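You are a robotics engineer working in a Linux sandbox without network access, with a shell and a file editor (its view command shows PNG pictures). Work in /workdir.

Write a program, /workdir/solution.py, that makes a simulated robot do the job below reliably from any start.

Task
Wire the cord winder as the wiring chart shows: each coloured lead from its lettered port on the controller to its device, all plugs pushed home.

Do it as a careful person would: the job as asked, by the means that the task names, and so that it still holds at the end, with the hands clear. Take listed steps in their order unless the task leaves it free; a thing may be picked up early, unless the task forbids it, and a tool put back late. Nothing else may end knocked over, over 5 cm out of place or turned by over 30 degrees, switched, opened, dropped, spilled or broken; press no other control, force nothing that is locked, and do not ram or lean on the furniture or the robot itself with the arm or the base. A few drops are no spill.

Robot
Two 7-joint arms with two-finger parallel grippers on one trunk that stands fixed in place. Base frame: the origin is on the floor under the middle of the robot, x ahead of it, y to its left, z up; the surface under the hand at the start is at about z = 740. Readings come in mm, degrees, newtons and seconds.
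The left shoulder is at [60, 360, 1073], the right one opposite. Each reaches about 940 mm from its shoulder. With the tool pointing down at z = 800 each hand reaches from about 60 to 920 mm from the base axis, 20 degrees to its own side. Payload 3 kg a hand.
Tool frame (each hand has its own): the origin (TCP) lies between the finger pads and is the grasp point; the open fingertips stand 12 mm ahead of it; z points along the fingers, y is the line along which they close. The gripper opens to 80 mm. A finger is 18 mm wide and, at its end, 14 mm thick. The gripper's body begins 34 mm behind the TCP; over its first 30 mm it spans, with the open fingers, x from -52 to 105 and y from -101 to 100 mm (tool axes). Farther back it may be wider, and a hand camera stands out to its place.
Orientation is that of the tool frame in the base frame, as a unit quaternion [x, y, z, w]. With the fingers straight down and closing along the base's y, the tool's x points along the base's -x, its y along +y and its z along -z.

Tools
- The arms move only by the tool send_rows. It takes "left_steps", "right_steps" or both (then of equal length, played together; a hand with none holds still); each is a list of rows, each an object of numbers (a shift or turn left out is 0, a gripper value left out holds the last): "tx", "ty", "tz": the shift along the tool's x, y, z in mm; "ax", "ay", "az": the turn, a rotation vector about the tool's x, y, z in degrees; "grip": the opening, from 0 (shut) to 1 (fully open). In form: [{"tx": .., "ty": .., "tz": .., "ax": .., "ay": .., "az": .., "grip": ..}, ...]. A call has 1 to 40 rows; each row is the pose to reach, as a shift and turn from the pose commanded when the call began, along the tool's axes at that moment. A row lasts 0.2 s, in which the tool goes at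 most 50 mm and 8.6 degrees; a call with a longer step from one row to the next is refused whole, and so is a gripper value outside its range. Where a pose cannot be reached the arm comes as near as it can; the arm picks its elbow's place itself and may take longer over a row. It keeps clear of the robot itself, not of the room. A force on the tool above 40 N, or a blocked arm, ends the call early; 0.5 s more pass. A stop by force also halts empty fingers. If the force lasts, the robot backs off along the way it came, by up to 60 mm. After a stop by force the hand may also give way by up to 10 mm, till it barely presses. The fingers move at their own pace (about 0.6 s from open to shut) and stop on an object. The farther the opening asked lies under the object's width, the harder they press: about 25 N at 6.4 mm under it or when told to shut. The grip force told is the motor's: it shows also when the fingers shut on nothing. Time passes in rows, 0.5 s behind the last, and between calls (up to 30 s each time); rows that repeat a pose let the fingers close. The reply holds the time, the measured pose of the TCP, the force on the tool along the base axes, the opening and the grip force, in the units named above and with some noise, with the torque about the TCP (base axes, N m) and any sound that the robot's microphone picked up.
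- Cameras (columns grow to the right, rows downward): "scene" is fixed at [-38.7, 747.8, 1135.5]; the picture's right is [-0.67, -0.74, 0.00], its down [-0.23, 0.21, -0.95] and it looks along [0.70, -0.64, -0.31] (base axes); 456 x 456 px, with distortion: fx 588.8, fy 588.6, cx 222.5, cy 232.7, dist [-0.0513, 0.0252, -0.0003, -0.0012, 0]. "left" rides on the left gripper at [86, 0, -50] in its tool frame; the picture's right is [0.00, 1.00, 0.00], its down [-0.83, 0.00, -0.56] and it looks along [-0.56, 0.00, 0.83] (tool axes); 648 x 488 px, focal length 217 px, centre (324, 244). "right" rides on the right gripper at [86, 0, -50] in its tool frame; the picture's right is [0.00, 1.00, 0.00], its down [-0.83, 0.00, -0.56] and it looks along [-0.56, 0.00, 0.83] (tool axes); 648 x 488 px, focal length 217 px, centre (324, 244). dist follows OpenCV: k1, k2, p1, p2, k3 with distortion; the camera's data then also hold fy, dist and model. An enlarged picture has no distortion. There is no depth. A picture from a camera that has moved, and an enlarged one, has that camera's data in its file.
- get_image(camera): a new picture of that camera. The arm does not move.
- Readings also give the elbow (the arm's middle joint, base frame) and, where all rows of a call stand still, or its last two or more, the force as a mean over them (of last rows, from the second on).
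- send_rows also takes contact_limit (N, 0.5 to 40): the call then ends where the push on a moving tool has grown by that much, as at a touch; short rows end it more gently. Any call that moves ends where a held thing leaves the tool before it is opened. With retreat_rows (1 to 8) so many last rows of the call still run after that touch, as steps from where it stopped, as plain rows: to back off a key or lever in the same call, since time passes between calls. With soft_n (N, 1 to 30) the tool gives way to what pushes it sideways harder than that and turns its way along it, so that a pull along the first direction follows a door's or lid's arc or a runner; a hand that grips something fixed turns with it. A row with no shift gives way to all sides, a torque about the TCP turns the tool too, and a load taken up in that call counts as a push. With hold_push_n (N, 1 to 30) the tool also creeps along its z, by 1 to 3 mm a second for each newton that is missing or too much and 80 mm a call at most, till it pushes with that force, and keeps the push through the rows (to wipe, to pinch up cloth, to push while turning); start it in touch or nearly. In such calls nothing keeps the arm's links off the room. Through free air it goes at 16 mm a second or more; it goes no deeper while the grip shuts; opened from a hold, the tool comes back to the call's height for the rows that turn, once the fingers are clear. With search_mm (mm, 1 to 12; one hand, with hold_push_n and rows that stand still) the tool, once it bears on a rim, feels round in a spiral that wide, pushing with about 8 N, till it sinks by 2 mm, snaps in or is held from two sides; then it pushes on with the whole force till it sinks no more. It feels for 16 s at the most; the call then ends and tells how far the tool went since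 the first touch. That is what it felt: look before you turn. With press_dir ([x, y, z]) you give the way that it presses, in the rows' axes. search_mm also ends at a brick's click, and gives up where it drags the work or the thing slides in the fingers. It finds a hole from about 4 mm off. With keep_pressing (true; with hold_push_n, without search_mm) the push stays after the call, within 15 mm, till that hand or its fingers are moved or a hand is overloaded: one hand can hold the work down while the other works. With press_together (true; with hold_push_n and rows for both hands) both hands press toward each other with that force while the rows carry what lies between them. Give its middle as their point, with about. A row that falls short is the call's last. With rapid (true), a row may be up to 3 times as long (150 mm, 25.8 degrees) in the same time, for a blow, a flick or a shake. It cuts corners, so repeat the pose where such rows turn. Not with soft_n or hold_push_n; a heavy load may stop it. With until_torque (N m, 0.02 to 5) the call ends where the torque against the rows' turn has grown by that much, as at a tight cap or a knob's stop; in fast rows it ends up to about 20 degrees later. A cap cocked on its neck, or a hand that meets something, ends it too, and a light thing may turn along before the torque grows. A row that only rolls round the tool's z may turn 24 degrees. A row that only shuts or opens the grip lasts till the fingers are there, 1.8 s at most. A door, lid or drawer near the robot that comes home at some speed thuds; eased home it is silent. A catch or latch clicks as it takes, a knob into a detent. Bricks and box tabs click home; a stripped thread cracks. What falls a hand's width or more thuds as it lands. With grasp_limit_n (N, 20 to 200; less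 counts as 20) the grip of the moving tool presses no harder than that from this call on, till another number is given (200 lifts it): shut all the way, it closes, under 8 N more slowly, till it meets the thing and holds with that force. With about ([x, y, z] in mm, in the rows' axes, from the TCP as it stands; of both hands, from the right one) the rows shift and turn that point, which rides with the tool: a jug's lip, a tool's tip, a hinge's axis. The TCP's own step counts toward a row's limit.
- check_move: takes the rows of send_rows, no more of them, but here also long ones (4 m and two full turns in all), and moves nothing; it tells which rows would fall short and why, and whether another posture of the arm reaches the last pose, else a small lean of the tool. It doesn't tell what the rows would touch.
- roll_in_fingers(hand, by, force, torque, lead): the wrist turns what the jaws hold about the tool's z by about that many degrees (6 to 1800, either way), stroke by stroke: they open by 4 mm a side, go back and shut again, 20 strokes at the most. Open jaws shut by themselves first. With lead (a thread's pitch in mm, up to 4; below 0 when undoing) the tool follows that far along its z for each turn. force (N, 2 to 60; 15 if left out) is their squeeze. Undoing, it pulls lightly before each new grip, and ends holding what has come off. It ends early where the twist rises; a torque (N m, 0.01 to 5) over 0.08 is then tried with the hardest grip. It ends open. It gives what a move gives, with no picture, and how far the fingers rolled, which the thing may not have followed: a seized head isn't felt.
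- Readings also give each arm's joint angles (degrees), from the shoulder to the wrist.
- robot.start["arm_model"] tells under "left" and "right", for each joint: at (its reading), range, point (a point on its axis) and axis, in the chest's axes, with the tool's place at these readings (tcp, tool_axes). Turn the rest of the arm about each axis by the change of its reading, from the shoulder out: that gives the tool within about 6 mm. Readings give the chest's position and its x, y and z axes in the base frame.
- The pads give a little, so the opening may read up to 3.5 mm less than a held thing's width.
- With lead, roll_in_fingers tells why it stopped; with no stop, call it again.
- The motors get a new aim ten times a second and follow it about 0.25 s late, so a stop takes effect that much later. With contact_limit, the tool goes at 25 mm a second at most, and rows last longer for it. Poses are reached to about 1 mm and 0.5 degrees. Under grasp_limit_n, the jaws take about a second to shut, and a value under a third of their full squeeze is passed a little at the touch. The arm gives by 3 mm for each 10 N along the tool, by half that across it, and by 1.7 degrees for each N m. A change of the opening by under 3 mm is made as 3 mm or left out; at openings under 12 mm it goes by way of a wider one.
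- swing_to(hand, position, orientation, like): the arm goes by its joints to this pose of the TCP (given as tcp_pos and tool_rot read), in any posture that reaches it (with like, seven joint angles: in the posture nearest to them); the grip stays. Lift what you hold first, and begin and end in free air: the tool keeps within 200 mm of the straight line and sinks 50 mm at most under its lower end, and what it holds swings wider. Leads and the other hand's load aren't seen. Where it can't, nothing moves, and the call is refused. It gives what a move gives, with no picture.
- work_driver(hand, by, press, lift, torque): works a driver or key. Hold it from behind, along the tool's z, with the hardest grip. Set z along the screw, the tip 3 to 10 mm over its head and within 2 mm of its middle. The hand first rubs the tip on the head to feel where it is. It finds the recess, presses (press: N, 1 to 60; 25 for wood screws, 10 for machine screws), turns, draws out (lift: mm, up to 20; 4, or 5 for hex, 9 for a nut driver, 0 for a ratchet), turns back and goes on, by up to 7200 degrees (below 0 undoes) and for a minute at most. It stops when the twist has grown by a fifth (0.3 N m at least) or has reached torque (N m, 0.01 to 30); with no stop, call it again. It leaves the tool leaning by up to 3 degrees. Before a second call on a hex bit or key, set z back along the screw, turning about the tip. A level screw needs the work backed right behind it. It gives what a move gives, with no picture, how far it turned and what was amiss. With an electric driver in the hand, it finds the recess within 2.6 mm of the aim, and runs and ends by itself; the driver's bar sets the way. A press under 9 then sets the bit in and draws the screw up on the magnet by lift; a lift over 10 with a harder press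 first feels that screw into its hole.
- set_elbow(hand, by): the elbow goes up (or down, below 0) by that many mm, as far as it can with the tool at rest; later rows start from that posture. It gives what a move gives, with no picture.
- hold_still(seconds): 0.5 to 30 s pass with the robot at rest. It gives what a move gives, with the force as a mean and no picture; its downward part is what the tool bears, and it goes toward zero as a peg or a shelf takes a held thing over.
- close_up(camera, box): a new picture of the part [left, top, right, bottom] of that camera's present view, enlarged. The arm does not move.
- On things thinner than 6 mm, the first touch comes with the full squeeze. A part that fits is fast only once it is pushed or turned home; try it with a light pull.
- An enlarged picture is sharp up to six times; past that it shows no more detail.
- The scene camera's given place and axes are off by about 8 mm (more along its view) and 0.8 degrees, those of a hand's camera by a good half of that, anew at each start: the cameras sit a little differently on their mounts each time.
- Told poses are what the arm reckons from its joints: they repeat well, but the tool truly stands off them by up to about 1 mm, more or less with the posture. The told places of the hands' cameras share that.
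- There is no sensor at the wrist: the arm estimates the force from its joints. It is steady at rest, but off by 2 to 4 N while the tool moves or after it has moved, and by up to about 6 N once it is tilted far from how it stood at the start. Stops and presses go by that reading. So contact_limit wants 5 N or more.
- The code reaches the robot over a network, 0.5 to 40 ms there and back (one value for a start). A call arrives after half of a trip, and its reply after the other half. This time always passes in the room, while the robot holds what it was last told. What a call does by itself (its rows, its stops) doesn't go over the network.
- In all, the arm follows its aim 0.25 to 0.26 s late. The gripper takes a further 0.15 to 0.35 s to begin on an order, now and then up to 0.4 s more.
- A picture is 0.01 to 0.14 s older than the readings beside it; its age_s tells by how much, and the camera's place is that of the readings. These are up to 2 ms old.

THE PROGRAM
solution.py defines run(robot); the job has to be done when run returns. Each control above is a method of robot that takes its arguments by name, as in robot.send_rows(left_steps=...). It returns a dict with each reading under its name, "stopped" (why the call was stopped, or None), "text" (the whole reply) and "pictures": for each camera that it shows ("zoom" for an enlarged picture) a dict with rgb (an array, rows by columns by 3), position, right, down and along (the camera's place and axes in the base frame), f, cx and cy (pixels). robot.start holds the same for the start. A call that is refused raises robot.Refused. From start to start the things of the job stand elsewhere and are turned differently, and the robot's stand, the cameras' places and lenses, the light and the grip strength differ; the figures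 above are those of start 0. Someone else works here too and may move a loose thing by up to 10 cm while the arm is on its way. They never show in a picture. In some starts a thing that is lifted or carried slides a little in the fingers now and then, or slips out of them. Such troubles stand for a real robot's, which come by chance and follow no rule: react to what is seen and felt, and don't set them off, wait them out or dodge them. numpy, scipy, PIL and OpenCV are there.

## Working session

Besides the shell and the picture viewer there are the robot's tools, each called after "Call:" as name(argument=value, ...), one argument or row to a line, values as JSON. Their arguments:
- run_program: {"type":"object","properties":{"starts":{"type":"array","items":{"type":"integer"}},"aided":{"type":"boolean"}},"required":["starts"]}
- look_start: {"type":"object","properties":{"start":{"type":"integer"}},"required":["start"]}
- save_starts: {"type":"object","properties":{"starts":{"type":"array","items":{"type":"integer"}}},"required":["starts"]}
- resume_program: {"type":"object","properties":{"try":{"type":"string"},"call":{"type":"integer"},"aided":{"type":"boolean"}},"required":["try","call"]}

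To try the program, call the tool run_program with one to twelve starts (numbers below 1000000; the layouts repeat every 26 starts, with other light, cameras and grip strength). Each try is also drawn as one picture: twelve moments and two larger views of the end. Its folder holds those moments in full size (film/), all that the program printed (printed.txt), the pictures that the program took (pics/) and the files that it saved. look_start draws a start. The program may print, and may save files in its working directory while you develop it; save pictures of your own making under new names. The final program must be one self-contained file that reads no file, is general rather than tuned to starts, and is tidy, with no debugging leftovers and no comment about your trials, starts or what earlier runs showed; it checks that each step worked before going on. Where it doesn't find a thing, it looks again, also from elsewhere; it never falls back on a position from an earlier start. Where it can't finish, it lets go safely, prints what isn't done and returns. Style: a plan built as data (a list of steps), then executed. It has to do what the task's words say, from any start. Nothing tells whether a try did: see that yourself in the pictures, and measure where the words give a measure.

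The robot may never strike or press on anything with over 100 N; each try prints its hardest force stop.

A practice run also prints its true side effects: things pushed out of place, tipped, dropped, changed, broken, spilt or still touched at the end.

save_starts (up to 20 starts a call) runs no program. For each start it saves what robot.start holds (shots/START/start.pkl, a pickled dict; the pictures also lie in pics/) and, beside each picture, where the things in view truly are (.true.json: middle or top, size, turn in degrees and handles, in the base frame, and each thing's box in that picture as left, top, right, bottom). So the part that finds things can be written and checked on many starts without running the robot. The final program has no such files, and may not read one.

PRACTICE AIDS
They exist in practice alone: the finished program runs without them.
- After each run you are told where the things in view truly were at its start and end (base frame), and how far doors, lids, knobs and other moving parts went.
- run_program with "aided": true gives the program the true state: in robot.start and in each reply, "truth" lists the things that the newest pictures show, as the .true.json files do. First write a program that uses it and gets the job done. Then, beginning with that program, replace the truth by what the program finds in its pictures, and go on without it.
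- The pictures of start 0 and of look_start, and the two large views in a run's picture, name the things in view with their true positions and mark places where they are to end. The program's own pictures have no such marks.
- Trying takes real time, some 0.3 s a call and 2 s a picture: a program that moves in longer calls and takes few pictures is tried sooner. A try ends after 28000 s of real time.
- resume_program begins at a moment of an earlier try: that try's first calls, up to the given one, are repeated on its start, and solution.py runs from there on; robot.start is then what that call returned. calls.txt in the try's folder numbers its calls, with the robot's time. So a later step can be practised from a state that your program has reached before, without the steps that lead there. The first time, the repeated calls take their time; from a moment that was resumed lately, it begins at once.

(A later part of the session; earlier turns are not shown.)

```bash
cd /workdir && sed -n 420,570p dev/head.py
```

```text
    """The table in front of the machine as seen from above, one cell per mm, with the loose plugs on it."""
    X, Y = np.arange(-300, 80), np.arange(-920, 300)

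    def __init__(self, views, machine, table, obstacles):
        self.machine = machine
        cells = machine.to_base(lattice(self.X, self.Y, [0])).reshape(len(self.X), len(self.Y), 3)
        cells[..., 2] = table + PLUG_RADIUS
        maps = [self.masked_maps(view, obstacles) for view in views]
        bare, sight = (np.array([view.sample(seen[name], cells - 5 * UP) for view, seen in zip(views, maps)])
                       for name in ("table", "sight"))
        self.taken = 1 - np.where(sight > 0.99, bare, bare.max(0)).min(0)
        edge = np.argmax((self.taken < 0.5).mean(1) > 0.4)
        self.edge = self.X[edge]
        self.leads = {lead: np.max([view.sample(seen[lead], cells) for view, seen in zip(views, maps)], axis=0) > 0.6
                      for lead in PIN_LENGTH}
        self.leads["white"] &= ~ndimage.binary_dilation(self.leads["red"] | self.leads["yellow"], iterations=4)
        found = [plug for view, seen in zip(views, maps) for lead in PIN_LENGTH
                 for plug in plugs_in(view, seen, lead, cells[edge + 2:])]
        self.plugs = []
        for plug in sorted(found, key=lambda plug: -plug.likeness):
            if all(other.lead != plug.lead or np.linalg.norm(other.centre - plug.centre) > 14 for other in self.plugs):
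                self.plugs.append(plug)

    def masked_maps(self, view, obstacles):
        mask = np.ones(view.rgb.shape[:2], np.float32)
        for corners in obstacles:
            outline = view.project(self.machine.to_base(lattice(*zip(*corners))))
            cv2.fillConvexPoly(mask, cv2.convexHull(outline.round().astype(np.int32)), 0)
        return {name: image * mask for name, image in colour_maps(view.rgb).items()} | {"sight": mask}

    def share(self, layer, centres, yaw, along, across):
        """The share that a layer covers of a patch about each centre, given by its coordinates along and across yaw."""
        patch = lattice(along, across, [0]) @ Machine(centres, yaw).axes.T
        cells = self.machine.to_own(centres[..., None, :] + patch)
        return sample(layer.astype(float), cells[..., 1::-1] - [self.Y[0], self.X[0]]).mean(-1)

    def clutter(self, centres, yaw, length, width):
        """The share of a rectangle about each centre that is not bare table."""
        return self.share(self.taken, centres, yaw, span(length), span(width))


# ---------------------------------------------------------------- one arm

class Hand:
    """One arm with its gripper and camera."""

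    def __init__(self, robot, name):
        self.robot, self.name = robot, name
        self.side = 1 if name == "left" else -1
        self.readings, self.snapped = robot.start, False
        self.camera_place, self.camera_swivel = CAMERA_PLACE, np.zeros(3)

    def read(self, what):
        return np.array(self.readings[f"{self.name}_{what}"])

    def frame(self):
        return self.read("tcp_pos"), Rotation.from_quat(self.read("tool_rot")).as_matrix()

    def pose(self):
        position, axes = self.frame()
        yaw, tilt = np.degrees([np.arctan2(-axes[0, 1], axes[1, 1]), np.arctan2(-axes[2, 0], -axes[2, 2])])
        return np.r_[position, wrap(yaw, 30), tilt]

    def rows(self, poses):
        position, axes = self.frame()
        turns = [Rotation.from_matrix(axes.T @ tool_axes(*pose[3:])).as_rotvec(degrees=True) for pose in poses]
        return [dict(zip(("tx", "ty", "tz", "ax", "ay", "az"), map(float, np.r_[(pose[:3] - position) @ axes, turn])))
                for pose, turn in zip(poses, turns)]

    def path(self, waypoints, stride, turn):
        poses = [self.pose()]
        for goal in waypoints:
            change = goal - poses[-1]
            count = int(max(np.linalg.norm(change[:3]) / stride, np.linalg.norm(change[3:]) / turn)) + 1
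            poses.extend(np.linspace(poses[-1], goal, count + 1)[1:])
        return poses[1:]

    def send(self, rows, **options):
        try:
            self.readings = self.robot.send_rows(**{f"{self.name}_steps": rows}, **options)
        except self.robot.Refused as refusal:
            raise Setback(refusal) from None
        self.snapped |= "snap" in self.readings["text"]
        return self.readings["stopped"]

    def move(self, *waypoints, stride=40, opening=None):
        """Go through the waypoints in free air, `stride` mm a row."""
        grip = {} if opening is None else {"grip": opening / 80}
        for _ in range(3):
            poses = self.path(waypoints, stride, 7) + [waypoints[-1]]
            for first in range(0, len(poses), 40):
                stopped = self.send([row | grip for row in self.rows(poses[first:first + 40])])
                if stopped:
                    raise Setback(stopped)
            miss = abs(self.pose() - waypoints[-1]).max()
            if miss < 1.2:
                return
            if miss > 15:
                break
            waypoints = waypoints[-1:]
        if miss > 3:
            log("short", self.pose(), waypoints[-1], self.read("joint angles"))
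            raise Setback(f"the {self.name} arm falls short")

    def feel(self, *waypoints, stride=3, limit=7):
        """Creep through the waypoints; True if a touch or a pull ended that."""
        poses = self.path(waypoints, stride, 5)
        return any(self.send(self.rows(poses[first:first + 40]), contact_limit=limit)
                   for first in range(0, len(poses), 40))

    def carry(self, *waypoints):
        """Take a plug through the waypoints without tugging at its cable."""
        if self.feel(*waypoints, stride=15, limit=15):
            log("carry stopped", self.pose(), self.read("ft_force"), self.read("width"), self.readings["stopped"][:120])
            raise Setback("the plug slipped or its cable is caught")
        if abs(self.pose() - waypoints[-1]).max() > 5:
            raise Setback(f"the {self.name} arm falls short")

    def push(self, shift):
        """Move the commanded pose on by a small shift, whatever load is on the hand."""
        self.send([dict(zip(("tx", "ty", "tz"), map(float, shift @ self.frame()[1])))])

    def reaches(self, *waypoints):
        if not all(-135 < pose[3] < 185 for pose in waypoints):
            return False
        reply = self.robot.check_move(**{f"{self.name}_steps": self.rows(self.path(waypoints, 400, 50))})
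        if "fall short" in reply["text"]: log("   unreachable", waypoints[1], reply["text"][:170])
        return "fall short" not in reply["text"]

    def grip(self, opening, limit=200):
        """Set the fingers and tell how far apart they ended."""
        self.send([{"grip": opening / 80}], grasp_limit_n=limit)
        return float(self.read("width"))

    def look(self, points=None):
        """A picture from this hand, enlarged to the given points if there are any."""
        if points is None:
            reply = self.robot.get_image(camera=self.name)
        else:
            whole = self.robot.start["pictures"][self.name]
            size = np.array(whole["rgb"].shape[1::-1])
            pixels = View(whole, self).project(points)
            half = np.clip((np.ptp(pixels, axis=0) / size).max(), 1 / 6, 0.95) * size / 2
            middle = np.clip((pixels.min(0) + pixels.max(0)) / 2, half, size - half)
            reply = self.robot.close_up(camera=self.name, box=[int(v) for v in np.r_[middle - half, middle + half]])
        return View(next(iter(reply["pictures"].values())), self).swivelled(self.camera_swivel)
```

```bash
cd /workdir && sed -n 1,290p dev/job.py
```

```text
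# ---------------------------------------------------------------- the job

class Job:
    """The steps of the plan, and what they know of the bench."""

    def __init__(self, robot):
        self.hands = [Hand(robot, "left"), Hand(robot, "right")]
        self.table = 740.0
        self.row_views = []
        self.machine = self.map = None
        self.filled, self.home = set(), set()
        self.tries = Counter()

    # ----- looking

    def calibrate_cameras(self):
        for hand in self.hands:
            hand.move(np.array([470, hand.side * 280, self.table + 200, 0, 0]), opening=80)
            hand.camera_place = hand.camera_place + find_camera_shift(hand.look())

    def find_sockets(self):
        for x, height, tilt in ((540, 150, 25), (470, 200, 10), (570, 180, 15)):
            for hand in self.hands:
                for y in (60, 260):
                    hand.move(np.array([x, hand.side * y, self.table + height, 0, tilt]))
                    self.row_views.append(hand.look())
                hand.move(np.array([x - 40, hand.side * 400, self.table + height, 0, tilt / 2]))
                self.row_views.append(hand.look())
            with suppress(Setback):
                self.locate_machine(doubt=10)
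                self.table = self.machine.origin[2] - SOCKET_HEIGHT
                return
        raise Setback("the row of sockets is not in sight")

    def locate_machine(self, doubt):
        self.machine, swivels = find_machine(self.row_views, self.table, doubt)
        for hand in self.hands:
            hand.camera_swivel = swivels[hand.name]

    def feel_table(self):
        """Find the table's height by a light touch of each hand on a bare spot."""
        self.survey()
        heights = []
        for hand in self.hands:
            spots = self.machine.to_base(lattice(np.arange(self.map.edge + 25, -120, 5),
                                                 -310 + hand.side * np.arange(190, 400, 10), [0]))
            poses = [np.r_[spot[:2], self.table + fingertip_drop(GRASP_TILT), self.machine.yaw, GRASP_TILT]
                     for spot in spots[np.argsort(self.map.clutter(spots, self.machine.yaw, 44, 70))]]
            pose = next((pose for pose in poses if self.fits(pose, RELEASE_OPENING, None)), None)
            if pose is None:
                continue
            hand.move(self.hover(pose), shifted(pose, 40 * UP), opening=GRASP_OPENING)
            hand.move(shifted(pose, 8 * UP), stride=10)
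            if hand.feel(shifted(pose, -7 * UP), stride=2, limit=6):
                heights.append(hand.pose()[2] - fingertip_drop(hand.pose()[4]))
            self.rise(hand)
        log("table", self.table, heights)
        if not heights:
            raise Setback("the table was not felt")
        self.table = np.mean([height for height in heights if height < min(heights) + 2])
        self.locate_machine(doubt=0.05)
        log(self.machine, [(h.camera_place, h.camera_swivel) for h in self.hands])

    def go_to_lookouts(self, lookouts=LOOKOUTS[0]):
        goals = {hand: self.machine.pose(-112, y, self.table + 200, 0) for hand, y in zip(self.hands, lookouts)}
        for hand in sorted(self.hands, key=lambda hand: hand.side * (hand.pose() - goals[hand])[1]):
            if abs(hand.pose() - goals[hand]).max() > 3 or hand.read("width") < 75:
                self.rise(hand)
                hand.move(goals[hand], opening=80)

    def survey(self, lookouts=LOOKOUTS[0]):
        """Map the table with both hands' cameras."""
        self.go_to_lookouts(lookouts)
        self.map = TableMap([hand.look() for hand in self.hands], self.machine, self.table, self.obstacles(0))

    def find_plug(self, socket):
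        """Survey, from other lookouts too while an end of the socket's lead is missing; the plug for the socket."""
        for lookouts in LOOKOUTS + LOOKOUTS[:1]:
            self.survey(lookouts)
            if len(self.loose_ends(LEAD_OF[socket])) == len({socket, OTHER_END[socket]} - self.filled):
                break
        return self.plug_for(socket)

    def look_closer(self, hand, plug):
        """Find a plug again from the hand that hovers over it."""
        view = hand.look(plug.centre + lattice([-38, 38], [-38, 38], [0]))
        cells = plug.centre + lattice(np.arange(-30, 31), np.arange(-30, 31), [0]).reshape(61, 61, 3)
        maps = colour_maps(view.rgb)
        found = [seen for seen in plugs_in(view, maps, plug.lead, cells, 0.1)
                 if np.linalg.norm(seen.centre - plug.centre) < 15 and abs(wrap(seen.yaw - plug.yaw)) < 25]
        if not found:
            raise Setback(f"the {plug.lead} plug is no longer where it was seen")
        seen = max(found, key=lambda seen: seen.likeness)
        beside = lattice(np.arange(-17, 6), np.r_[-30:-10, 11:31], [-6]) @ Machine(seen.centre, seen.yaw).axes.T
        seen.crowded = (view.sample(maps["table"], seen.centre + beside) < 0.5).mean() > 0.02
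        return seen

    def look_from_above(self, place, reach):
        """An enlarged picture of a place from the nearer hand's lookout."""
        hand = min(self.hands, key=lambda hand: abs(hand.pose()[1] - place[1]))
        return hand.look(place + lattice([-reach, reach], [-reach, reach], [0]))

    def on_top_of(self, plug):
        """The near ends of the other leads that lie over a plug or over its cable close to it."""
        view = self.look_from_above(plug.centre - 30 * heading(plug.yaw), 50)
        seen = fit_plug(view, colour_maps(view.rgb), plug.lead, plug.centre)
        seen.yaw += 180 * (abs(wrap(seen.yaw - plug.yaw)) > 90)
        leads = leads_across(view, seen)
        debug_across(view, seen, leads)
        return [other for other in self.loose_plugs()
                if other.lead in leads and np.linalg.norm(other.centre - plug.centre) < 300]

    # ----- planning

    def obstacles(self, tail=15):
        plugs = [((-2 * PLUG_HALF - SLEEVE_LENGTH - tail, SOCKET_Y[name] - 9, -9), (0, SOCKET_Y[name] + 9, 9))
                 for name in self.filled]
        return HOUSINGS + plugs

    def room(self, pose, opening, plug):
        """How far a hand that comes down to this pose stays off the machine and the other plugs."""
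        outline = hand_outline(pose, opening)
        own = self.machine.to_own(outline)
        gaps = [np.maximum((low - own)[:, :2].max(1), (own - high).max(1)).min() for low, high in self.obstacles()]
        return min(gaps + [other.distance(outline).min() + 1.5 for other in self.loose_plugs() if other is not plug])

    def fits(self, pose, opening, plug):
        return self.room(pose, opening, plug) > 3

    def grasp_pose(self, plug):
        """Fingers on both sides of the body, camera behind it, above any cables: the grip for plugging in."""
        place = plug.centre - GRASP_SETBACK * heading(plug.yaw)
        clearance = 4.2 if plug.crowded else 1.5
        return np.r_[place[:2], self.table + fingertip_drop(GRASP_TILT) + clearance, wrap(plug.yaw, 30), GRASP_TILT]

    def pinch_pose(self, plug, turn, tilt, offset):
        """Fingers on the body's two ends, over the pin and the sleeve: the grip for shifting a plug."""
        yaw = wrap(plug.yaw + turn, 30)
        return np.r_[plug.centre + tool_axes(yaw, tilt) @ [offset, 0, -16], yaw, tilt]

    def hover(self, pose):
        return at_height(pose, self.table + TRAVEL_HEIGHT)

    def seat_pose(self, socket):
        return self.machine.pose(-PLUG_HALF - GRASP_SETBACK, SOCKET_Y[socket], self.machine.origin[2] + 10, GRASP_TILT)

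    def hands_for(self, socket, plug):
        middle = (self.machine.socket(socket)[1] + plug.centre[1]) / 2
        return sorted(self.hands, key=lambda hand: -hand.side * middle)

    def loose_ends(self, lead):
        """The likeliest plugs of a lead on the map, as many as it has empty sockets."""
        anchor = self.anchor(lead)
        seen = [plug for plug in self.map.plugs if plug.lead == lead
                and (anchor is None or np.linalg.norm(plug.centre - anchor) < CABLE_SPAN + 100)]
        return seen[:2 - sum(LEAD_OF[name] == lead for name in self.filled)]

    def loose_plugs(self):
        return [plug for lead in PIN_LENGTH for plug in self.loose_ends(lead)]

    def plug_for(self, socket):
        """The loose plug of the socket's lead that lies on the socket's side."""
        plugs = self.loose_ends(LEAD_OF[socket])
        if not plugs:
            raise Setback(f"no loose {LEAD_OF[socket]} plug is in sight")
        return max(plugs, key=lambda plug: plug.centre[1] * (SOCKET_Y[socket] - SOCKET_Y[OTHER_END[socket]]))

    def socket_for(self, plug):
        sockets = [name for name in SOCKET_Y if LEAD_OF[name] == plug.lead and name not in self.filled]
        return min((name for name in sockets if self.plug_for(name) is plug),
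                   key=lambda name: np.linalg.norm(self.machine.socket(name) - plug.centre))

    def anchor(self, lead):
        """Where the lead is held fast, if one of its ends is plugged in."""
        ends = [name for name in self.filled if LEAD_OF[name] == lead]
        return self.machine.socket(ends[0]) - 40 * self.machine.inward if ends else None

    def slack(self, pose, lead):
        """The pose, moved along the row as far as needed to keep the lead from pulling."""
        anchor = self.anchor(lead)
        if anchor is None:
            return pose
        offset = pose[:3] - anchor
        room = np.sqrt(max(CABLE_SPAN ** 2 - offset[0] ** 2 - offset[2] ** 2, 0))
        return shifted(pose, [0, np.clip(offset[1], -room, room) - offset[1], 0])

    def carry_route(self, grasp, socket):
        lifted = at_height(grasp, self.table + CARRY_HEIGHT)
        clear = shifted(lifted, -max(self.machine.to_own(grasp[:3])[0] + TURNING_ROOM, 0) * self.machine.inward)
        return [shifted(grasp, 20 * UP), *(self.slack(pose, LEAD_OF[socket]) for pose in (lifted, clear)),
                self.machine.pose(-TURNING_ROOM, SOCKET_Y[socket], lifted[2], GRASP_TILT)]

    def grasping_hand(self, socket, place, plug):
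        """A hand that can take the plug at this place and bring it to the socket, or None."""
        grasp = self.grasp_pose(place)
        if self.fits(grasp, GRASP_OPENING, plug):
            for hand in self.hands_for(socket, place):
                if hand.reaches(self.hover(grasp), grasp, *self.carry_route(grasp, socket), self.seat_pose(socket)):
                    return hand
        return None

    def pinches(self, plug):
        """The ways (turn, tilt, offset) in which a plug can be taken by its ends, the best first."""
        costs = {}
        for side, skew, tilt, offset in lattice([-90, 90], [0, -10, 10, -19, 19], [5, 15, 25, 33], [0, 3, 6]):
            pose = self.pinch_pose(plug, side + skew, tilt, offset)
            room = self.room(pose, PINCH_OPENING, plug)
            if room > 1.2:
                costs[side + skew, tilt, offset] = (3 * abs(skew) + abs(tilt - 15) + 6 * offset + abs(pose[3]) / 4
                                                    - 20 * min(room, 4.5))
        return sorted(costs, key=costs.get)

    def in_the_way(self, socket, own):
        """The other loose plugs that would lie under the plug or the cable in this socket."""
        def near(plug):
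            x, y, _ = self.machine.to_own(plug.centre)
            return abs(y - SOCKET_Y[socket]) < np.interp(x, [-200, -110, -60], [30, 55, 75])

        return [plug for plug in self.loose_plugs() if plug is not own and near(plug)]

    def raised_cables(self, *but):
        """The map layer of the leads that hang from a socket, and so may stand off the table."""
        leads = {LEAD_OF[name] for name in self.filled} - set(but)
        return sum((self.map.leads[lead] for lead in leads), np.zeros_like(self.map.taken))

    def hampered(self, socket, plug):
        """Whether shifting a plug first is the better bet, given raised cables near it and what has failed before."""
        cables = self.raised_cables(plug.lead)
        beside = self.map.share(cables, plug.centre, plug.yaw, span(40) - 8, span(48))
        at_ends = self.map.share(cables, plug.centre, plug.yaw, span(64), span(14))
        log("   cables beside %.3f at ends %.3f" % (beside, at_ends))
        return beside + 0.03 * self.tries[socket, "grasp"] > 0.04 + at_ends + 0.07 * self.tries[socket, "shift"]

    def free_places(self, plug, yaws):
        """Places to lay a plug so that it can be grasped, the barest and nearest first."""
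        own = self.machine.to_own(plug.centre)
        spots = self.machine.to_base(lattice(np.arange(self.map.edge + 40, -115, 6),
                                             own[1] + np.arange(-140, 141, 10), [own[2]]))
        anchor = self.anchor(plug.lead)
        if anchor is not None:
            spots = spots[np.linalg.norm(spots - anchor, axis=1) < CABLE_SPAN + 20]
        moves = spots - plug.centre
        effort = 0.5 * np.linalg.norm(moves, axis=1) + 0.5 * abs(moves @ heading(plug.yaw))
        under_cables = sum(120 * ramp(abs(self.machine.to_own(spots)[:, 1] - SOCKET_Y[name]), 80, 30)
                           for name in self.filled)
        costs = np.concatenate([
            700 * self.map.clutter(spots, yaw, 60, 24) + 400 * self.map.clutter(spots, yaw, 44, 64) + effort
            + 2000 * self.map.share(self.raised_cables(plug.lead), spots, yaw, span(64), span(72))
            + under_cables + 0.5 * abs(wrap(yaw - plug.yaw)) + 2 * max(abs(wrap(yaw - self.machine.yaw)) - 85, 0)
            for yaw in yaws])
        for index in np.argsort(costs):
            centre, yaw = spots[index % len(spots)], yaws[index // len(spots)]
            settled = [Plug(plug.lead, centre + self.machine.axes @ [10, y, 0], yaw + turn)
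                       for y, turn in lattice([-10, 10], [-12, 12])]
            if all(self.fits(self.grasp_pose(place), RELEASE_OPENING, plug) for place in settled):
                yield Plug(plug.lead, centre, yaw)

    # ----- moving

    def rise(self, hand):
        """Up to travel height, by feel, since a cable may have caught on a finger."""
        for sideways in (25, -50, 75, -100):
            if hand.pose()[2] > self.table + TRAVEL_HEIGHT - 5 or not hand.feel(self.hover(hand.pose()), stride=5, limit=10):
                return
            log("caught", hand.pose(), hand.read("ft_force"))
            hand.feel(shifted(hand.pose(), [0, sideways, 0]), stride=5, limit=10)
        raise Setback(f"the {hand.name} hand is caught")

    def make_room(self, hand, *poses):
        """Take the other hand out of the way of these poses."""
        other = self.hands[self.hands[0] is hand]
        need = max(other.side * (pose[1] - other.pose()[1]) for pose in poses) + 380
        if need > 0:
            other.move(shifted(other.pose(), [-need / 3, other.side * need, 0]))

    def come_down(self, hand, plug, pose_for, opening):
        """Hover over a plug, look again, and lower the open fingers around it."""
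        pose = pose_for(plug)
        hand.move(self.hover(pose), shifted(pose, 90 * UP), opening=opening)
        hand.move(shifted(pose, 55 * UP), stride=15)
        seen = self.look_closer(hand, plug)
        pose = pose_for(seen)
        if self.room(pose, opening, plug) < -0.5:
            raise Setback(f"there is no room for the fingers at the {plug.lead} plug")
        hand.move(shifted(pose, 45 * UP), shifted(pose, 20 * UP), stride=10)
        touched = hand.feel(pose)
        log("down", hand.name, plug.lead, "seen", seen.centre, round(seen.yaw), round(seen.likeness, 2), round(seen.sense, 1), "crowded", seen.crowded, "touched", touched, hand.pose() - pose)
        if hand.pose()[2] > pose[2] + 7:
            raise Setback(f"something lies in the way of the fingers at the {plug.lead} plug")
        return seen
```

```bash
cd /workdir && sed -n 290,560p dev/job.py; cat dev/hooks.py
```

```text
        return seen

    def shift(self, plug):
        """Lift a plug by its ends and lay it where a hand can grasp it."""
        socket = self.socket_for(plug)
        choices = ((hand, way, self.pinch_pose(plug, *way)) for way in self.pinches(plug)[:12]
                   for hand in sorted(self.hands, key=lambda hand: -hand.side * plug.centre[1]))
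        hand, way, pinch = next((choice for choice in choices
                                 if choice[0].reaches(self.hover(choice[2]), choice[2])), [None] * 3)
        if hand is None:
            raise Setback(f"the {plug.lead} plug cannot be reached where it lies")
        toward_machine = np.sign(wrap(self.machine.yaw - plug.yaw))
        for place in islice(self.free_places(plug, plug.yaw + toward_machine * np.array([0, 15, 35, 60, 90])), 40):
            goal = self.pinch_pose(place, *way)
            if self.fits(goal, PINCH_OPENING, plug) and self.grasping_hand(socket, place, plug):
                break
        else:
            raise Setback(f"there is no free place for the {plug.lead} plug")
        log("shift", plug.lead, plug.centre, round(plug.yaw), "to", place.centre, round(place.yaw), np.array(way))
        self.make_room(hand, pinch, goal)
        self.come_down(hand, plug, lambda seen: self.pinch_pose(seen, *way), PINCH_OPENING)
        try:
            width = hand.grip(0, limit=20)
            log("pinch width", width)
            if not 26 < width < 34:
                raise Setback(f"the {plug.lead} plug is not between the fingers")
            lifted = shifted(hand.pose(), 50 * UP - 8 * self.machine.inward)
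            hand.carry(shifted(hand.pose(), 15 * UP - 4 * self.machine.inward), self.slack(lifted, plug.lead),
                       shifted(goal, 50 * UP), shifted(goal, 12 * UP))
            hand.feel(shifted(goal, UP))
        finally:
            hand.grip(PINCH_OPENING)

    def grasp(self, hand, plug):
        self.come_down(hand, plug, self.grasp_pose, GRASP_OPENING)
        width = hand.grip(0)
        log("grasp width", width, hand.read("grip_force"))
        if not 12 < width < 15.8:
            raise Setback(f"the {plug.lead} plug is not alone between the fingers")
        position, axes = hand.frame()
        rear = position + (GRASP_SETBACK - PLUG_HALF) * heading(hand.pose()[3])
        return (np.r_[rear[:2], self.table + PLUG_RADIUS] - position) @ axes

    def aim(self, hand, socket, rear):
        """From just under the socket, see how the plug sits in the fingers: the pose that has it pushed home."""
        inward, hole = self.machine.inward, self.machine.socket(socket)
        length = 2 * PLUG_HALF + PIN_LENGTH[LEAD_OF[socket]]
        place = hole - (length + 18) * inward - 14 * UP - tool_axes(self.machine.yaw, GRASP_TILT) @ rear
        pose = np.r_[place, self.machine.yaw, GRASP_TILT]
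        hand.carry(at_height(pose, max(hand.pose()[2], pose[2])), pose)
        hand.move(pose)
        position, axes = hand.frame()
        view = hand.look(np.vstack([position + axes @ rear + lattice([0], [-12, 12], [-14, 12]), hole + 12 * UP]))
        yaw, tilt = hand.pose()[3:]
        seen, pitch, clarity, ev = fit_held_plug(view, LEAD_OF[socket], yaw, position + axes @ rear, hole)
        size = int(7 * view.focal / np.linalg.norm(hole - view.position))
        spots = view.onto_plane(dark_spots(view, size), hole, inward)
        log("aim", socket, "rear", seen - position - axes @ rear, "pitch", pitch, "clarity %.2f %.2f" % (clarity, ev), "holes", [s - hole for s in spots if np.linalg.norm(s - hole) < 8])
        debug_view(view, seen, yaw, pitch, spots, socket)
        hole = next((spot for spot in spots if np.linalg.norm(spot - hole) < 3), hole)
        if clarity < 0.45 or abs(pitch) > 11 or abs((seen - position - axes @ rear)[2] + 1) > 5.5:
            return None
        tilt, rear = tilt - pitch, (seen - position) @ axes
        return np.r_[hole - 2 * PLUG_HALF * inward - tool_axes(self.machine.yaw, tilt) @ rear, self.machine.yaw, tilt]

    def lead_in(self, hand, socket, rear):
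        """Bring the held plug's pin into the socket: the pose that has it pushed home, and the force before any touch."""
        inward, pin = self.machine.inward, PIN_LENGTH[LEAD_OF[socket]]
        for sideways in (35, -35, 0):
            home = self.aim(hand, socket, rear)
            if home is not None:
                hand.move(shifted(home, -(pin + 12) * inward), shifted(home, -(pin + 4) * inward), stride=6)
                rest = hand.read("ft_force")
                hand.feel(shifted(home, (4.5 - pin) * inward), stride=2, limit=9)
                depth = (hand.pose() - home)[:3] @ inward + pin
                log("enter depth %.1f" % depth, hand.pose() - home, hand.read("ft_force") - rest, (hand.readings["stopped"] or "")[30:70])
                if depth > 1:
                    return home, rest
            back = at_height(shifted(hand.pose(), self.machine.axes @ [-45, sideways, 0]), self.table + CARRY_HEIGHT)
            hand.carry(shifted(hand.pose(), -20 * inward), back)
        raise Setback(f"the {LEAD_OF[socket]} plug sits badly in the fingers")

    def drive(self, hand, home, rest, most, sways):
        """Push toward the machine with up to `most` N; True if the plug snapped in and then met its stop.

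        The arm gives sideways under load, which would cock the plug, so each step steers back onto the line.
        At the full load the line is swayed by each of `sways` in turn.  The hand ends unloaded.
        """
        inward, sways = self.machine.inward, list(sways)

        def load():
            return (rest - hand.read("ft_force")) @ inward

        def step(advance, sway=(0, 0)):
            _, *across = (home - hand.pose())[:3] @ self.machine.axes
            hand.push(self.machine.axes @ np.r_[advance, np.clip(np.add(across, sway), -1.5, 1.5)])
            log("   drive %.1f" % load(), (hand.pose() - home)[:3], hand.read("ft_force") - rest, hand.snapped, (hand.readings["stopped"] or "")[30:70])

        hand.snapped = False
        for _ in range(45):
            loaded = load() > most - 3
            if hand.snapped or loaded and not sways or (hand.pose() - home)[:3] @ inward > 6:
                break
            step(min(GIVE * (most - load()), 1.6 if load() > 5 else 2.5), sways.pop(0) if loaded else (0, 0))
        sliding = load()
        for _ in range(4):
            if hand.snapped and load() < min(sliding + 7, most):
                step(1.5)
        stopped = hand.snapped and load() > sliding + 4.5
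        for _ in range(5):
            if load() > 5:
                step(-min(GIVE * load(), 4))
        return stopped

    def press_home(self, hand, socket):
        """Push on the rear face of the plug in a socket, with the fingertips astride its sleeve."""
        inward = self.machine.inward
        rear = self.machine.socket(socket) - 2 * PLUG_HALF * inward - 1.5 * UP
        home = np.r_[rear - tool_axes(self.machine.yaw, GRASP_TILT) @ [-8.6, 0, 11], self.machine.yaw, GRASP_TILT]
        start = shifted(home, -(PIN_LENGTH[LEAD_OF[socket]] + 2) * inward)
        sways = [] if socket in self.home else [(0, 1), (1, 1), (-1, 1), (0, 2), (0, -1)] * 2
        hand.move(at_height(start, max(hand.pose()[2], start[2])), stride=20, opening=RELEASE_OPENING)
        try:
            hand.feel(start, stride=5)
            hand.grip(9)
            self.drive(hand, home, hand.read("ft_force"), 34, sways)
            gap = (home - hand.pose())[:3] @ inward
            log("press", hand.snapped, "gap %.1f" % gap)
            hand.push(-3 * inward)
        finally:
            self.let_go(hand)
        if gap < -4:
            self.filled.discard(socket)
        if not -4 <= gap < (3.5 if hand.snapped or socket in self.home else 2):
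            self.home.discard(socket)
            raise Setback(f"no plug is home in {socket}")
        self.home.add(socket)

    def let_go(self, hand):
        hand.grip(RELEASE_OPENING)
        pose = hand.pose()
        hand.feel(shifted(pose, -30 * tool_axes(*pose[3:])[:, 2]), stride=5, limit=10)

    def put_down(self, hand, plug):
        """After a setback: lay a plug that is still held on a free place, else where it is, and open the fingers."""
        if 12 < hand.read("width") < 15.8:
            pose = hand.pose()
            back = np.clip(self.machine.to_own(pose[:3])[0] + TURNING_ROOM, 0, 45)
            below = Plug(plug.lead, np.r_[pose[:2], plug.centre[2]], pose[3])
            goal = self.grasp_pose(next(self.free_places(below, [pose[3]]), below))
            with suppress(Setback):
                hand.carry(shifted(pose, -back * self.machine.inward), at_height(goal, pose[2]))
            hand.feel(at_height(hand.pose(), goal[2] + 1), stride=4)
        self.let_go(hand)

    def plug_in(self, hand, socket, plug):
        """Grasp a plug, lead it into its socket and push as hard as the grip allows."""
        self.make_room(hand, self.grasp_pose(plug), self.seat_pose(socket))
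        try:
            rear = self.grasp(hand, plug)
        except Setback:
            hand.grip(RELEASE_OPENING)
            raise
        try:
            hand.carry(*self.carry_route(hand.pose(), socket))
            at_stop = self.drive(hand, *self.lead_in(hand, socket, rear), 24, [(0, 0.5)] * 2)
            log("pushed", hand.snapped, at_stop)
        except Setback:
            self.put_down(hand, plug)
            raise
        self.filled.add(socket)
        if hand.snapped:
            self.home.add(socket)
        if at_stop:
            self.let_go(hand)
        else:
            hand.grip(RELEASE_OPENING)
            self.press_home(hand, socket)

    def fetch(self, socket, waiting):
        """Clear the way, get the socket's plug where it can be grasped, and plug it in."""
        for _ in range(8):
            plug = self.find_plug(socket)
            hand = self.grasping_hand(socket, plug, plug)
            on_top = [other for other in self.on_top_of(plug) if self.socket_for(other) not in waiting]
            others = [other for other in self.in_the_way(socket, plug) + on_top if self.tries[socket, other.lead] < 2]
            log("==", socket, plug.lead, plug.centre, round(plug.yaw), round(plug.likeness, 2), round(plug.sense, 1), hand and hand.name, "of", len(self.map.plugs), "t", max(h.readings["time"] for h in self.hands), [o.lead for o in others])
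            debug_map(self.map, socket)
            if others:
                self.tries[socket, others[0].lead] += 1
                if self.socket_for(others[0]) in waiting + (socket,):
                    self.shift(others[0])
                else:
                    self.connect(self.socket_for(others[0]), waiting + (socket,))
            elif hand is None or self.hampered(socket, plug) and self.pinches(plug):
                self.tries[socket, "shift"] += 1
                self.shift(plug)
            else:
                self.tries[socket, "grasp"] += 1
                return self.plug_in(hand, socket, plug)
        raise Setback(f"the {LEAD_OF[socket]} plug does not stay where it can be grasped")

    def press_again(self, socket):
        self.go_to_lookouts()
        seat = self.seat_pose(socket)
        hands = [hand for hand in self.hands if hand.reaches(self.hover(seat), seat)]
        if not hands:
            raise Setback(f"{socket} is out of reach")
        hand = max(hands, key=lambda hand: hand.side * seat[1])
        self.make_room(hand, seat)
        hand.move(self.hover(shifted(seat, -40 * self.machine.inward)), opening=RELEASE_OPENING)
        self.press_home(hand, socket)

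    def connect(self, socket, waiting=()):
        """Have the right plug pushed home in this socket; the sockets in `waiting` wait for this one."""
        if socket not in self.filled:
            self.fetch(socket, waiting)
        elif socket not in self.home:
            self.press_again(socket)

    def inspect(self, socket):
        """Look at a plug once more, and see to it if it stands off its housing or is gone."""
        if socket in self.home:
            self.go_to_lookouts()
            place = self.machine.socket(socket)
            view = self.look_from_above(place - 30 * self.machine.inward, 40)
            gap = seated_gap(view, LEAD_OF[socket], place, self.machine.inward)
            if gap is None or gap > 1.5:
                self.press_again(socket)
        self.connect(socket)

    def withdraw(self):
        """Open both hands and take them up, clear of everything."""
        for hand in self.hands:
            with suppress(Setback):
                hand.grip(max(hand.read("width"), RELEASE_OPENING))
                self.rise(hand)


SET_UP = [("calibrate_cameras",), ("find_sockets",), ("feel_table",)]
ORDER = ["A", "C", "B", "D", "sensor", "lamp", "counter", "motor"]
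PLAN = SET_UP + [(action, socket) for action in ("connect", "connect", "inspect") for socket in ORDER]


def run(robot):
    job = Job(robot)
    for step in PLAN:
        for _ in range(4):
            try:
                getattr(job, step[0])(*step[1:])
                break
            except Setback as setback:
                print(*step, "-", str(setback)[:90]); log("SETBACK", *step, setback)
        else:
            if step in SET_UP:
                break
    job.withdraw()
    missing = sorted(set(SOCKET_Y) - job.home)
    print("Not done: no plug is home in " + ", ".join(missing) if missing else "All eight plugs are home.")


# ---- development hooks
import os
np.set_printoptions(precision=1, suppress=True, linewidth=200)
_n = [0]
def log(*a):
    with open("log.txt", "a") as f: print(*a, file=f)
def debug_view(view, rear, yaw, pitch, spots, name):
    import pickle
    _n[0] += 1
    v = copy.copy(view); v.rgb = view.rgb.astype(np.uint8)
    pickle.dump(dict(v.__dict__, rear=rear, yaw=yaw, pitch=pitch, name=name), open(f"aim{_n[0]:02d}_{name}.pkl", "wb"))
    im = view.rgb.astype(np.uint8).copy()
    ring = PLUG_RADIUS * np.array([heading(yaw + 90, a) for a in range(0, 360, 12)])
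    for d, c in ((0.75, (255, 0, 255)), (29.25, (0, 255, 0))):
        for u in view.project(rear + d * heading(yaw, pitch) + ring): cv2.circle(im, tuple(int(round(x)) for x in u), 2, c, -1)
    for u in view.project(spots): cv2.circle(im, tuple(int(round(x)) for x in u), 4, (255, 255, 0), -1)
    cv2.imwrite(f"aim{_n[0]:02d}_{name}.jpg", im[::-1, ::-1, ::-1])
def debug_map(m, name):
    _n[0] += 1
    im = np.repeat(((1 - m.taken[..., None]) * 120).astype(np.uint8), 3, 2)
    for lead, c in {"red": (0, 0, 160), "blue": (200, 60, 0), "yellow": (0, 160, 160), "white": (200, 200, 200)}.items(): im[m.leads[lead]] = c
    for p in m.plugs:
        o = m.machine.to_own(np.array([p.centre, p.centre + 30 * heading(p.yaw)]))[:, 1::-1] - [m.Y[0], m.X[0]]
        cv2.arrowedLine(im, *[tuple(int(x) for x in q) for q in o], {"red": (0, 0, 255), "blue": (255, 80, 0), "yellow": (0, 255, 255), "white": (255, 255, 255)}[p.lead], 2)
    cv2.imwrite(f"map{_n[0]:02d}_{name}.jpg", im[::-1, ::-1])
_truth = []
_look = Hand.look
class _Spy:
    def __init__(self, robot): self._r = robot
    def __getattr__(self, name):
        value = getattr(self._r, name)
        if name != "get_image": return value
        def call(**kw):
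            reply = value(**kw); _truth.append(reply.get("truth")); return reply
        return call
_run = run
def run(robot): _run(_Spy(robot))
_survey = Job.survey
def _checked_survey(self, *a):
    _survey(self, *a)
    if not _truth[-1]: return
    things = [t for tr in _truth[-2:] for t in (tr["things"] if isinstance(tr, dict) else tr) if t["name"].endswith(" plug")]
    things = {(t["name"].split()[0], tuple(t["centre"])) for t in things if t["centre"][2] < 770 or t["centre"][0] < self.machine.origin[0] - 40}
    mine = {id(p): (p, p.centre + (PIN_LENGTH[p.lead] - 10) / 2 * heading(p.yaw)) for p in self.loose_plugs()}
    for lead, c in things:
        near = [k for k, (p, m) in mine.items() if p.lead == lead and np.linalg.norm(m[:2] - c[:2]) < 7]
        if near: mine.pop(near[0])
        else: log("MISS", lead, c, "t", max(h.readings["time"] for h in self.hands))
    for p, m in mine.values(): log("FALSE", p.lead, m, round(p.yaw), round(p.likeness, 2), "t", max(h.readings["time"] for h in self.hands))
Job.survey = _checked_survey
def debug_across(view, plug, leads):
    import pickle
    _n[0] += 1
    v = copy.copy(view); v.rgb = view.rgb.astype(np.uint8)
    pickle.dump(dict(v.__dict__, plug=(plug.lead, plug.centre, plug.yaw), leads=leads), open(f"over{_n[0]:02d}.pkl", "wb"))
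    if leads: log("   across", plug.lead, leads)
```

Call:
run_program(
  starts=[25,51,77,35,43],
  aided=true,
)

```text
start 25: the program ran to its end; ended at 711 s after 471 calls; force stops 0; side effects: none; picture: runs/023_start25/film.png
truly, at the start (base frame, mm): red lead middle [650.0, -191.0, 746.0]; red plug middle [684.0, 74.0, 747.0], turned 0.0 degrees; red plug middle [665.0, -462.0, 747.0], turned -180.0 degrees; blue lead middle [651.0, -27.0, 744.0]; blue plug middle [562.0, 237.0, 747.0], turned 39.0 degrees; blue plug middle [630.0, -307.0, 748.0], turned 159.0 degrees; yellow lead middle [630.0, 66.0, 744.0]; yellow plug middle [658.0, 342.0, 747.0], turned 175.0 degrees; yellow plug middle [603.0, -209.0, 747.0], turned 0.0 degrees; white lead middle [617.0, -133.0, 743.0]; white plug middle [602.0, 154.0, 747.0], turned 10.0 degrees; white plug middle [626.0, -421.0, 747.0], turned -177.0 degrees
truly, at the end (base frame, mm): red lead middle [567.0, -214.0, 759.0]; red plug middle [672.0, -83.0, 780.0], turned 90.0 degrees; red plug middle [672.0, -380.0, 780.0], turned -90.0 degrees; blue lead middle [605.0, -85.0, 760.0]; blue plug middle [682.0, -37.0, 780.0], turned -90.0 degrees; blue plug middle [682.0, -245.0, 780.0], turned 90.0 degrees; yellow lead middle [581.0, 87.0, 760.0]; yellow plug middle [672.0, 240.0, 780.0], turned -90.0 degrees; yellow plug middle [672.0, 9.0, 780.0], turned -90.0 degrees; white lead middle [576.0, -58.0, 762.0]; white plug middle [682.0, 120.0, 780.0], turned 91.0 degrees; white plug middle [682.0, -129.0, 780.0], turned -87.0 degrees; red bobbin middle [577.0, -679.0, 766.0], turned -90.0 degrees; red bobbin middle [657.0, -679.0, 766.0], turned -90.0 degrees; wiring chart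 middle [936.0, -25.0, 873.0], turned -107.0 degrees
connect lamp - the plug slipped or its cable is caught
All eight plugs are home.

start 51: the program ran to its end; ended at 697 s after 451 calls; force stops 0; side effects: none; picture: runs/023_start51/film.png
truly, at the start (base frame, mm): red lead middle [650.0, -191.0, 746.0]; red plug middle [684.0, 74.0, 747.0], turned 0.0 degrees; red plug middle [665.0, -462.0, 747.0], turned -180.0 degrees; blue lead middle [651.0, -27.0, 744.0]; blue plug middle [562.0, 237.0, 747.0], turned 39.0 degrees; blue plug middle [630.0, -307.0, 748.0], turned 159.0 degrees; yellow lead middle [630.0, 66.0, 744.0]; yellow plug middle [658.0, 342.0, 747.0], turned 175.0 degrees; yellow plug middle [603.0, -209.0, 747.0], turned 0.0 degrees; white lead middle [617.0, -133.0, 743.0]; white plug middle [602.0, 154.0, 747.0], turned 10.0 degrees; white plug middle [626.0, -421.0, 747.0], turned -177.0 degrees
truly, at the end (base frame, mm): red lead middle [565.0, -218.0, 759.0]; red plug middle [672.0, -83.0, 780.0], turned 89.0 degrees; red plug middle [672.0, -380.0, 780.0], turned -90.0 degrees; blue lead middle [612.0, -88.0, 761.0]; blue plug middle [682.0, -37.0, 780.0], turned -90.0 degrees; blue plug middle [682.0, -245.0, 780.0], turned 90.0 degrees; yellow lead middle [581.0, 81.0, 761.0]; yellow plug middle [672.0, 240.0, 780.0], turned -90.0 degrees; yellow plug middle [672.0, 9.0, 780.0], turned -90.0 degrees; white lead middle [563.0, -50.0, 763.0]; white plug middle [682.0, 120.0, 780.0], turned -91.0 degrees; white plug middle [682.0, -129.0, 780.0], turned -92.0 degrees; red bobbin middle [577.0, -679.0, 766.0], turned -90.0 degrees; red bobbin middle [657.0, -679.0, 766.0], turned -90.0 degrees; wiring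 chart middle [936.0, -25.0, 873.0], turned -107.0 degrees
All eight plugs are home.

start 77: the program ran to its end; ended at 862 s after 586 calls; force stops 0; side effects: none; picture: runs/023_start77/film.png
truly, at the start (base frame, mm): red lead middle [650.0, -191.0, 746.0]; red plug middle [684.0, 74.0, 747.0], turned 0.0 degrees; red plug middle [666.0, -461.0, 747.0], turned -180.0 degrees; blue lead middle [651.0, -27.0, 744.0]; blue plug middle [562.0, 237.0, 747.0], turned 39.0 degrees; blue plug middle [630.0, -306.0, 748.0], turned 159.0 degrees; yellow lead middle [630.0, 66.0, 744.0]; yellow plug middle [658.0, 343.0, 747.0], turned 175.0 degrees; yellow plug middle [603.0, -209.0, 747.0], turned 0.0 degrees; white lead middle [617.0, -133.0, 743.0]; white plug middle [602.0, 154.0, 747.0], turned 10.0 degrees; white plug middle [626.0, -420.0, 747.0], turned -177.0 degrees
truly, at the end (base frame, mm): red lead middle [564.0, -218.0, 758.0]; red plug middle [672.0, -83.0, 780.0], turned 90.0 degrees; red plug middle [672.0, -380.0, 780.0], turned -90.0 degrees; blue lead middle [604.0, -89.0, 759.0]; blue plug middle [682.0, -37.0, 780.0], turned -90.0 degrees; blue plug middle [682.0, -245.0, 780.0], turned 11.0 degrees; yellow lead middle [578.0, 85.0, 761.0]; yellow plug middle [672.0, 240.0, 780.0], turned -90.0 degrees; yellow plug middle [672.0, 9.0, 780.0], turned -91.0 degrees; white lead middle [567.0, -56.0, 762.0]; white plug middle [682.0, 120.0, 780.0], turned -90.0 degrees; white plug middle [682.0, -129.0, 780.0], turned 129.0 degrees; red bobbin middle [577.0, -679.0, 766.0], turned -90.0 degrees; red bobbin middle [657.0, -679.0, 766.0], turned -90.0 degrees; wiring chart middle [936.0, -25.0, 873.0], turned -107.0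 degrees; gold bobbin middle [577.0, -747.0, 766.0], turned -90.0 degrees
connect counter - the blue plug sits badly in the fingers
All eight plugs are home.

start 35: the program ran to its end; ended at 618 s after 410 calls; force stops 0; side effects: none; picture: runs/023_start35/film.png
truly, at the start (base frame, mm): red lead middle [633.0, -77.0, 744.0]; red plug middle [658.0, 199.0, 747.0], turned -4.0 degrees; red plug middle [593.0, -353.0, 747.0], turned 171.0 degrees; blue lead middle [628.0, -132.0, 743.0]; blue plug middle [605.0, 153.0, 747.0], turned -1.0 degrees; blue plug middle [657.0, -418.0, 747.0], turned 10.0 degrees; yellow lead middle [573.0, 22.0, 744.0]; yellow plug middle [586.0, 293.0, 747.0], turned 1.0 degrees; yellow plug middle [457.0, -203.0, 749.0], turned 146.0 degrees; white lead middle [521.0, 73.0, 743.0]; white plug middle [547.0, 360.0, 747.0], turned -5.0 degrees; white plug middle [492.0, -213.0, 747.0], turned 174.0 degrees; wiring chart middle [940.0, 87.0, 873.0], turned -73.0 degrees
truly, at the end (base frame, mm): red lead middle [567.0, -139.0, 761.0]; red plug middle [672.0, -33.0, 780.0], turned -91.0 degrees; red plug middle [672.0, -330.0, 780.0], turned -91.0 degrees; blue lead middle [554.0, -121.0, 759.0]; blue plug middle [682.0, 13.0, 780.0], turned -91.0 degrees; blue plug middle [682.0, -195.0, 780.0], turned -90.0 degrees; yellow lead middle [572.0, 112.0, 762.0]; yellow plug middle [672.0, 290.0, 780.0], turned -91.0 degrees; yellow plug middle [672.0, 59.0, 780.0], turned 90.0 degrees; white lead middle [537.0, 44.0, 757.0]; white plug middle [682.0, 170.0, 780.0], turned -89.0 degrees; white plug middle [682.0, -79.0, 780.0], turned 163.0 degrees; red bobbin middle [577.0, -629.0, 766.0], turned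 -90.0 degrees; red bobbin middle [657.0, -629.0, 766.0], turned -90.0 degrees; wiring chart middle [940.0, 87.0, 873.0], turned -73.0 degrees; white bobbin middle [657.0, -697.0, 766.0], turned -90.0 degrees
connect A - the yellow plug is not between the fingers
All eight plugs are home.

start 43: the program ran to its end; ended at 705 s after 527 calls; force stops 0; side effects: none; picture: runs/023_start43/film.png
truly, at the start (base frame, mm): red lead middle [730.0, -57.0, 743.0]; red plug middle [722.0, 220.0, 747.0], turned 2.0 degrees; red plug middle [736.0, -335.0, 747.0], turned -179.0 degrees; blue lead middle [673.0, -150.0, 744.0]; blue plug middle [655.0, 135.0, 747.0], turned -170.0 degrees; blue plug middle [680.0, -436.0, 747.0], turned 0.0 degrees; yellow lead middle [691.0, 59.0, 743.0]; yellow plug middle [683.0, 337.0, 747.0], turned 8.0 degrees; yellow plug middle [701.0, -219.0, 747.0], turned 4.0 degrees; white lead middle [666.0, -59.0, 744.0]; white plug middle [668.0, 228.0, 747.0], turned 2.0 degrees; white plug middle [660.0, -346.0, 747.0], turned 180.0 degrees
truly, at the end (base frame, mm): red lead middle [677.0, -180.0, 759.0]; red plug middle [772.0, -83.0, 780.0], turned 87.0 degrees; red plug middle [772.0, -380.0, 780.0], turned -90.0 degrees; blue lead middle [636.0, -122.0, 757.0]; blue plug middle [782.0, -37.0, 780.0], turned -87.0 degrees; blue plug middle [782.0, -245.0, 780.0], turned -91.0 degrees; yellow lead middle [681.0, 54.0, 771.0]; yellow plug middle [757.0, 153.0, 751.0], turned -146.0 degrees; yellow plug middle [772.0, 9.0, 780.0], turned -93.0 degrees; white lead middle [641.0, -12.0, 756.0]; white plug middle [779.0, 120.0, 780.0], turned -92.0 degrees; white plug middle [782.0, -129.0, 780.0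], turned -90.0 degrees; red bobbin middle [677.0, -679.0, 766.0], turned -90.0 degrees; red bobbin middle [757.0, -679.0, 766.0], turned -90.0 degrees; wiring chart middle [1034.0, -160.0, 873.0], turned -73.0 degrees; gold bobbin middle [677.0, -747.0, 766.0], turned -90.0 degrees
connect B - the yellow plug cannot be reached where it lies
connect B - the yellow plug cannot be reached where it lies
connect lamp - the yellow plug cannot be reached where it lies
connect lamp - the yellow plug cannot be reached where it lies
connect lamp - the yellow plug cannot be reached where it lies
connect lamp - the yellow plug cannot be reached where it lies
connect lamp - the yellow plug cannot be reached where it lies
connect lamp - the yellow plug cannot be reached where it lies
connect lamp - the yellow plug cannot be reached where it lies
connect lamp - the yellow plug cannot be reached where it lies
inspect lamp - the yellow plug cannot be reached where it lies
inspect lamp - the yellow plug cannot be reached where it lies
inspect lamp - the yellow plug cannot be reached where it lies
inspect lamp - the yellow plug cannot be reached where it lies
Not done: no plug is home in lamp
```

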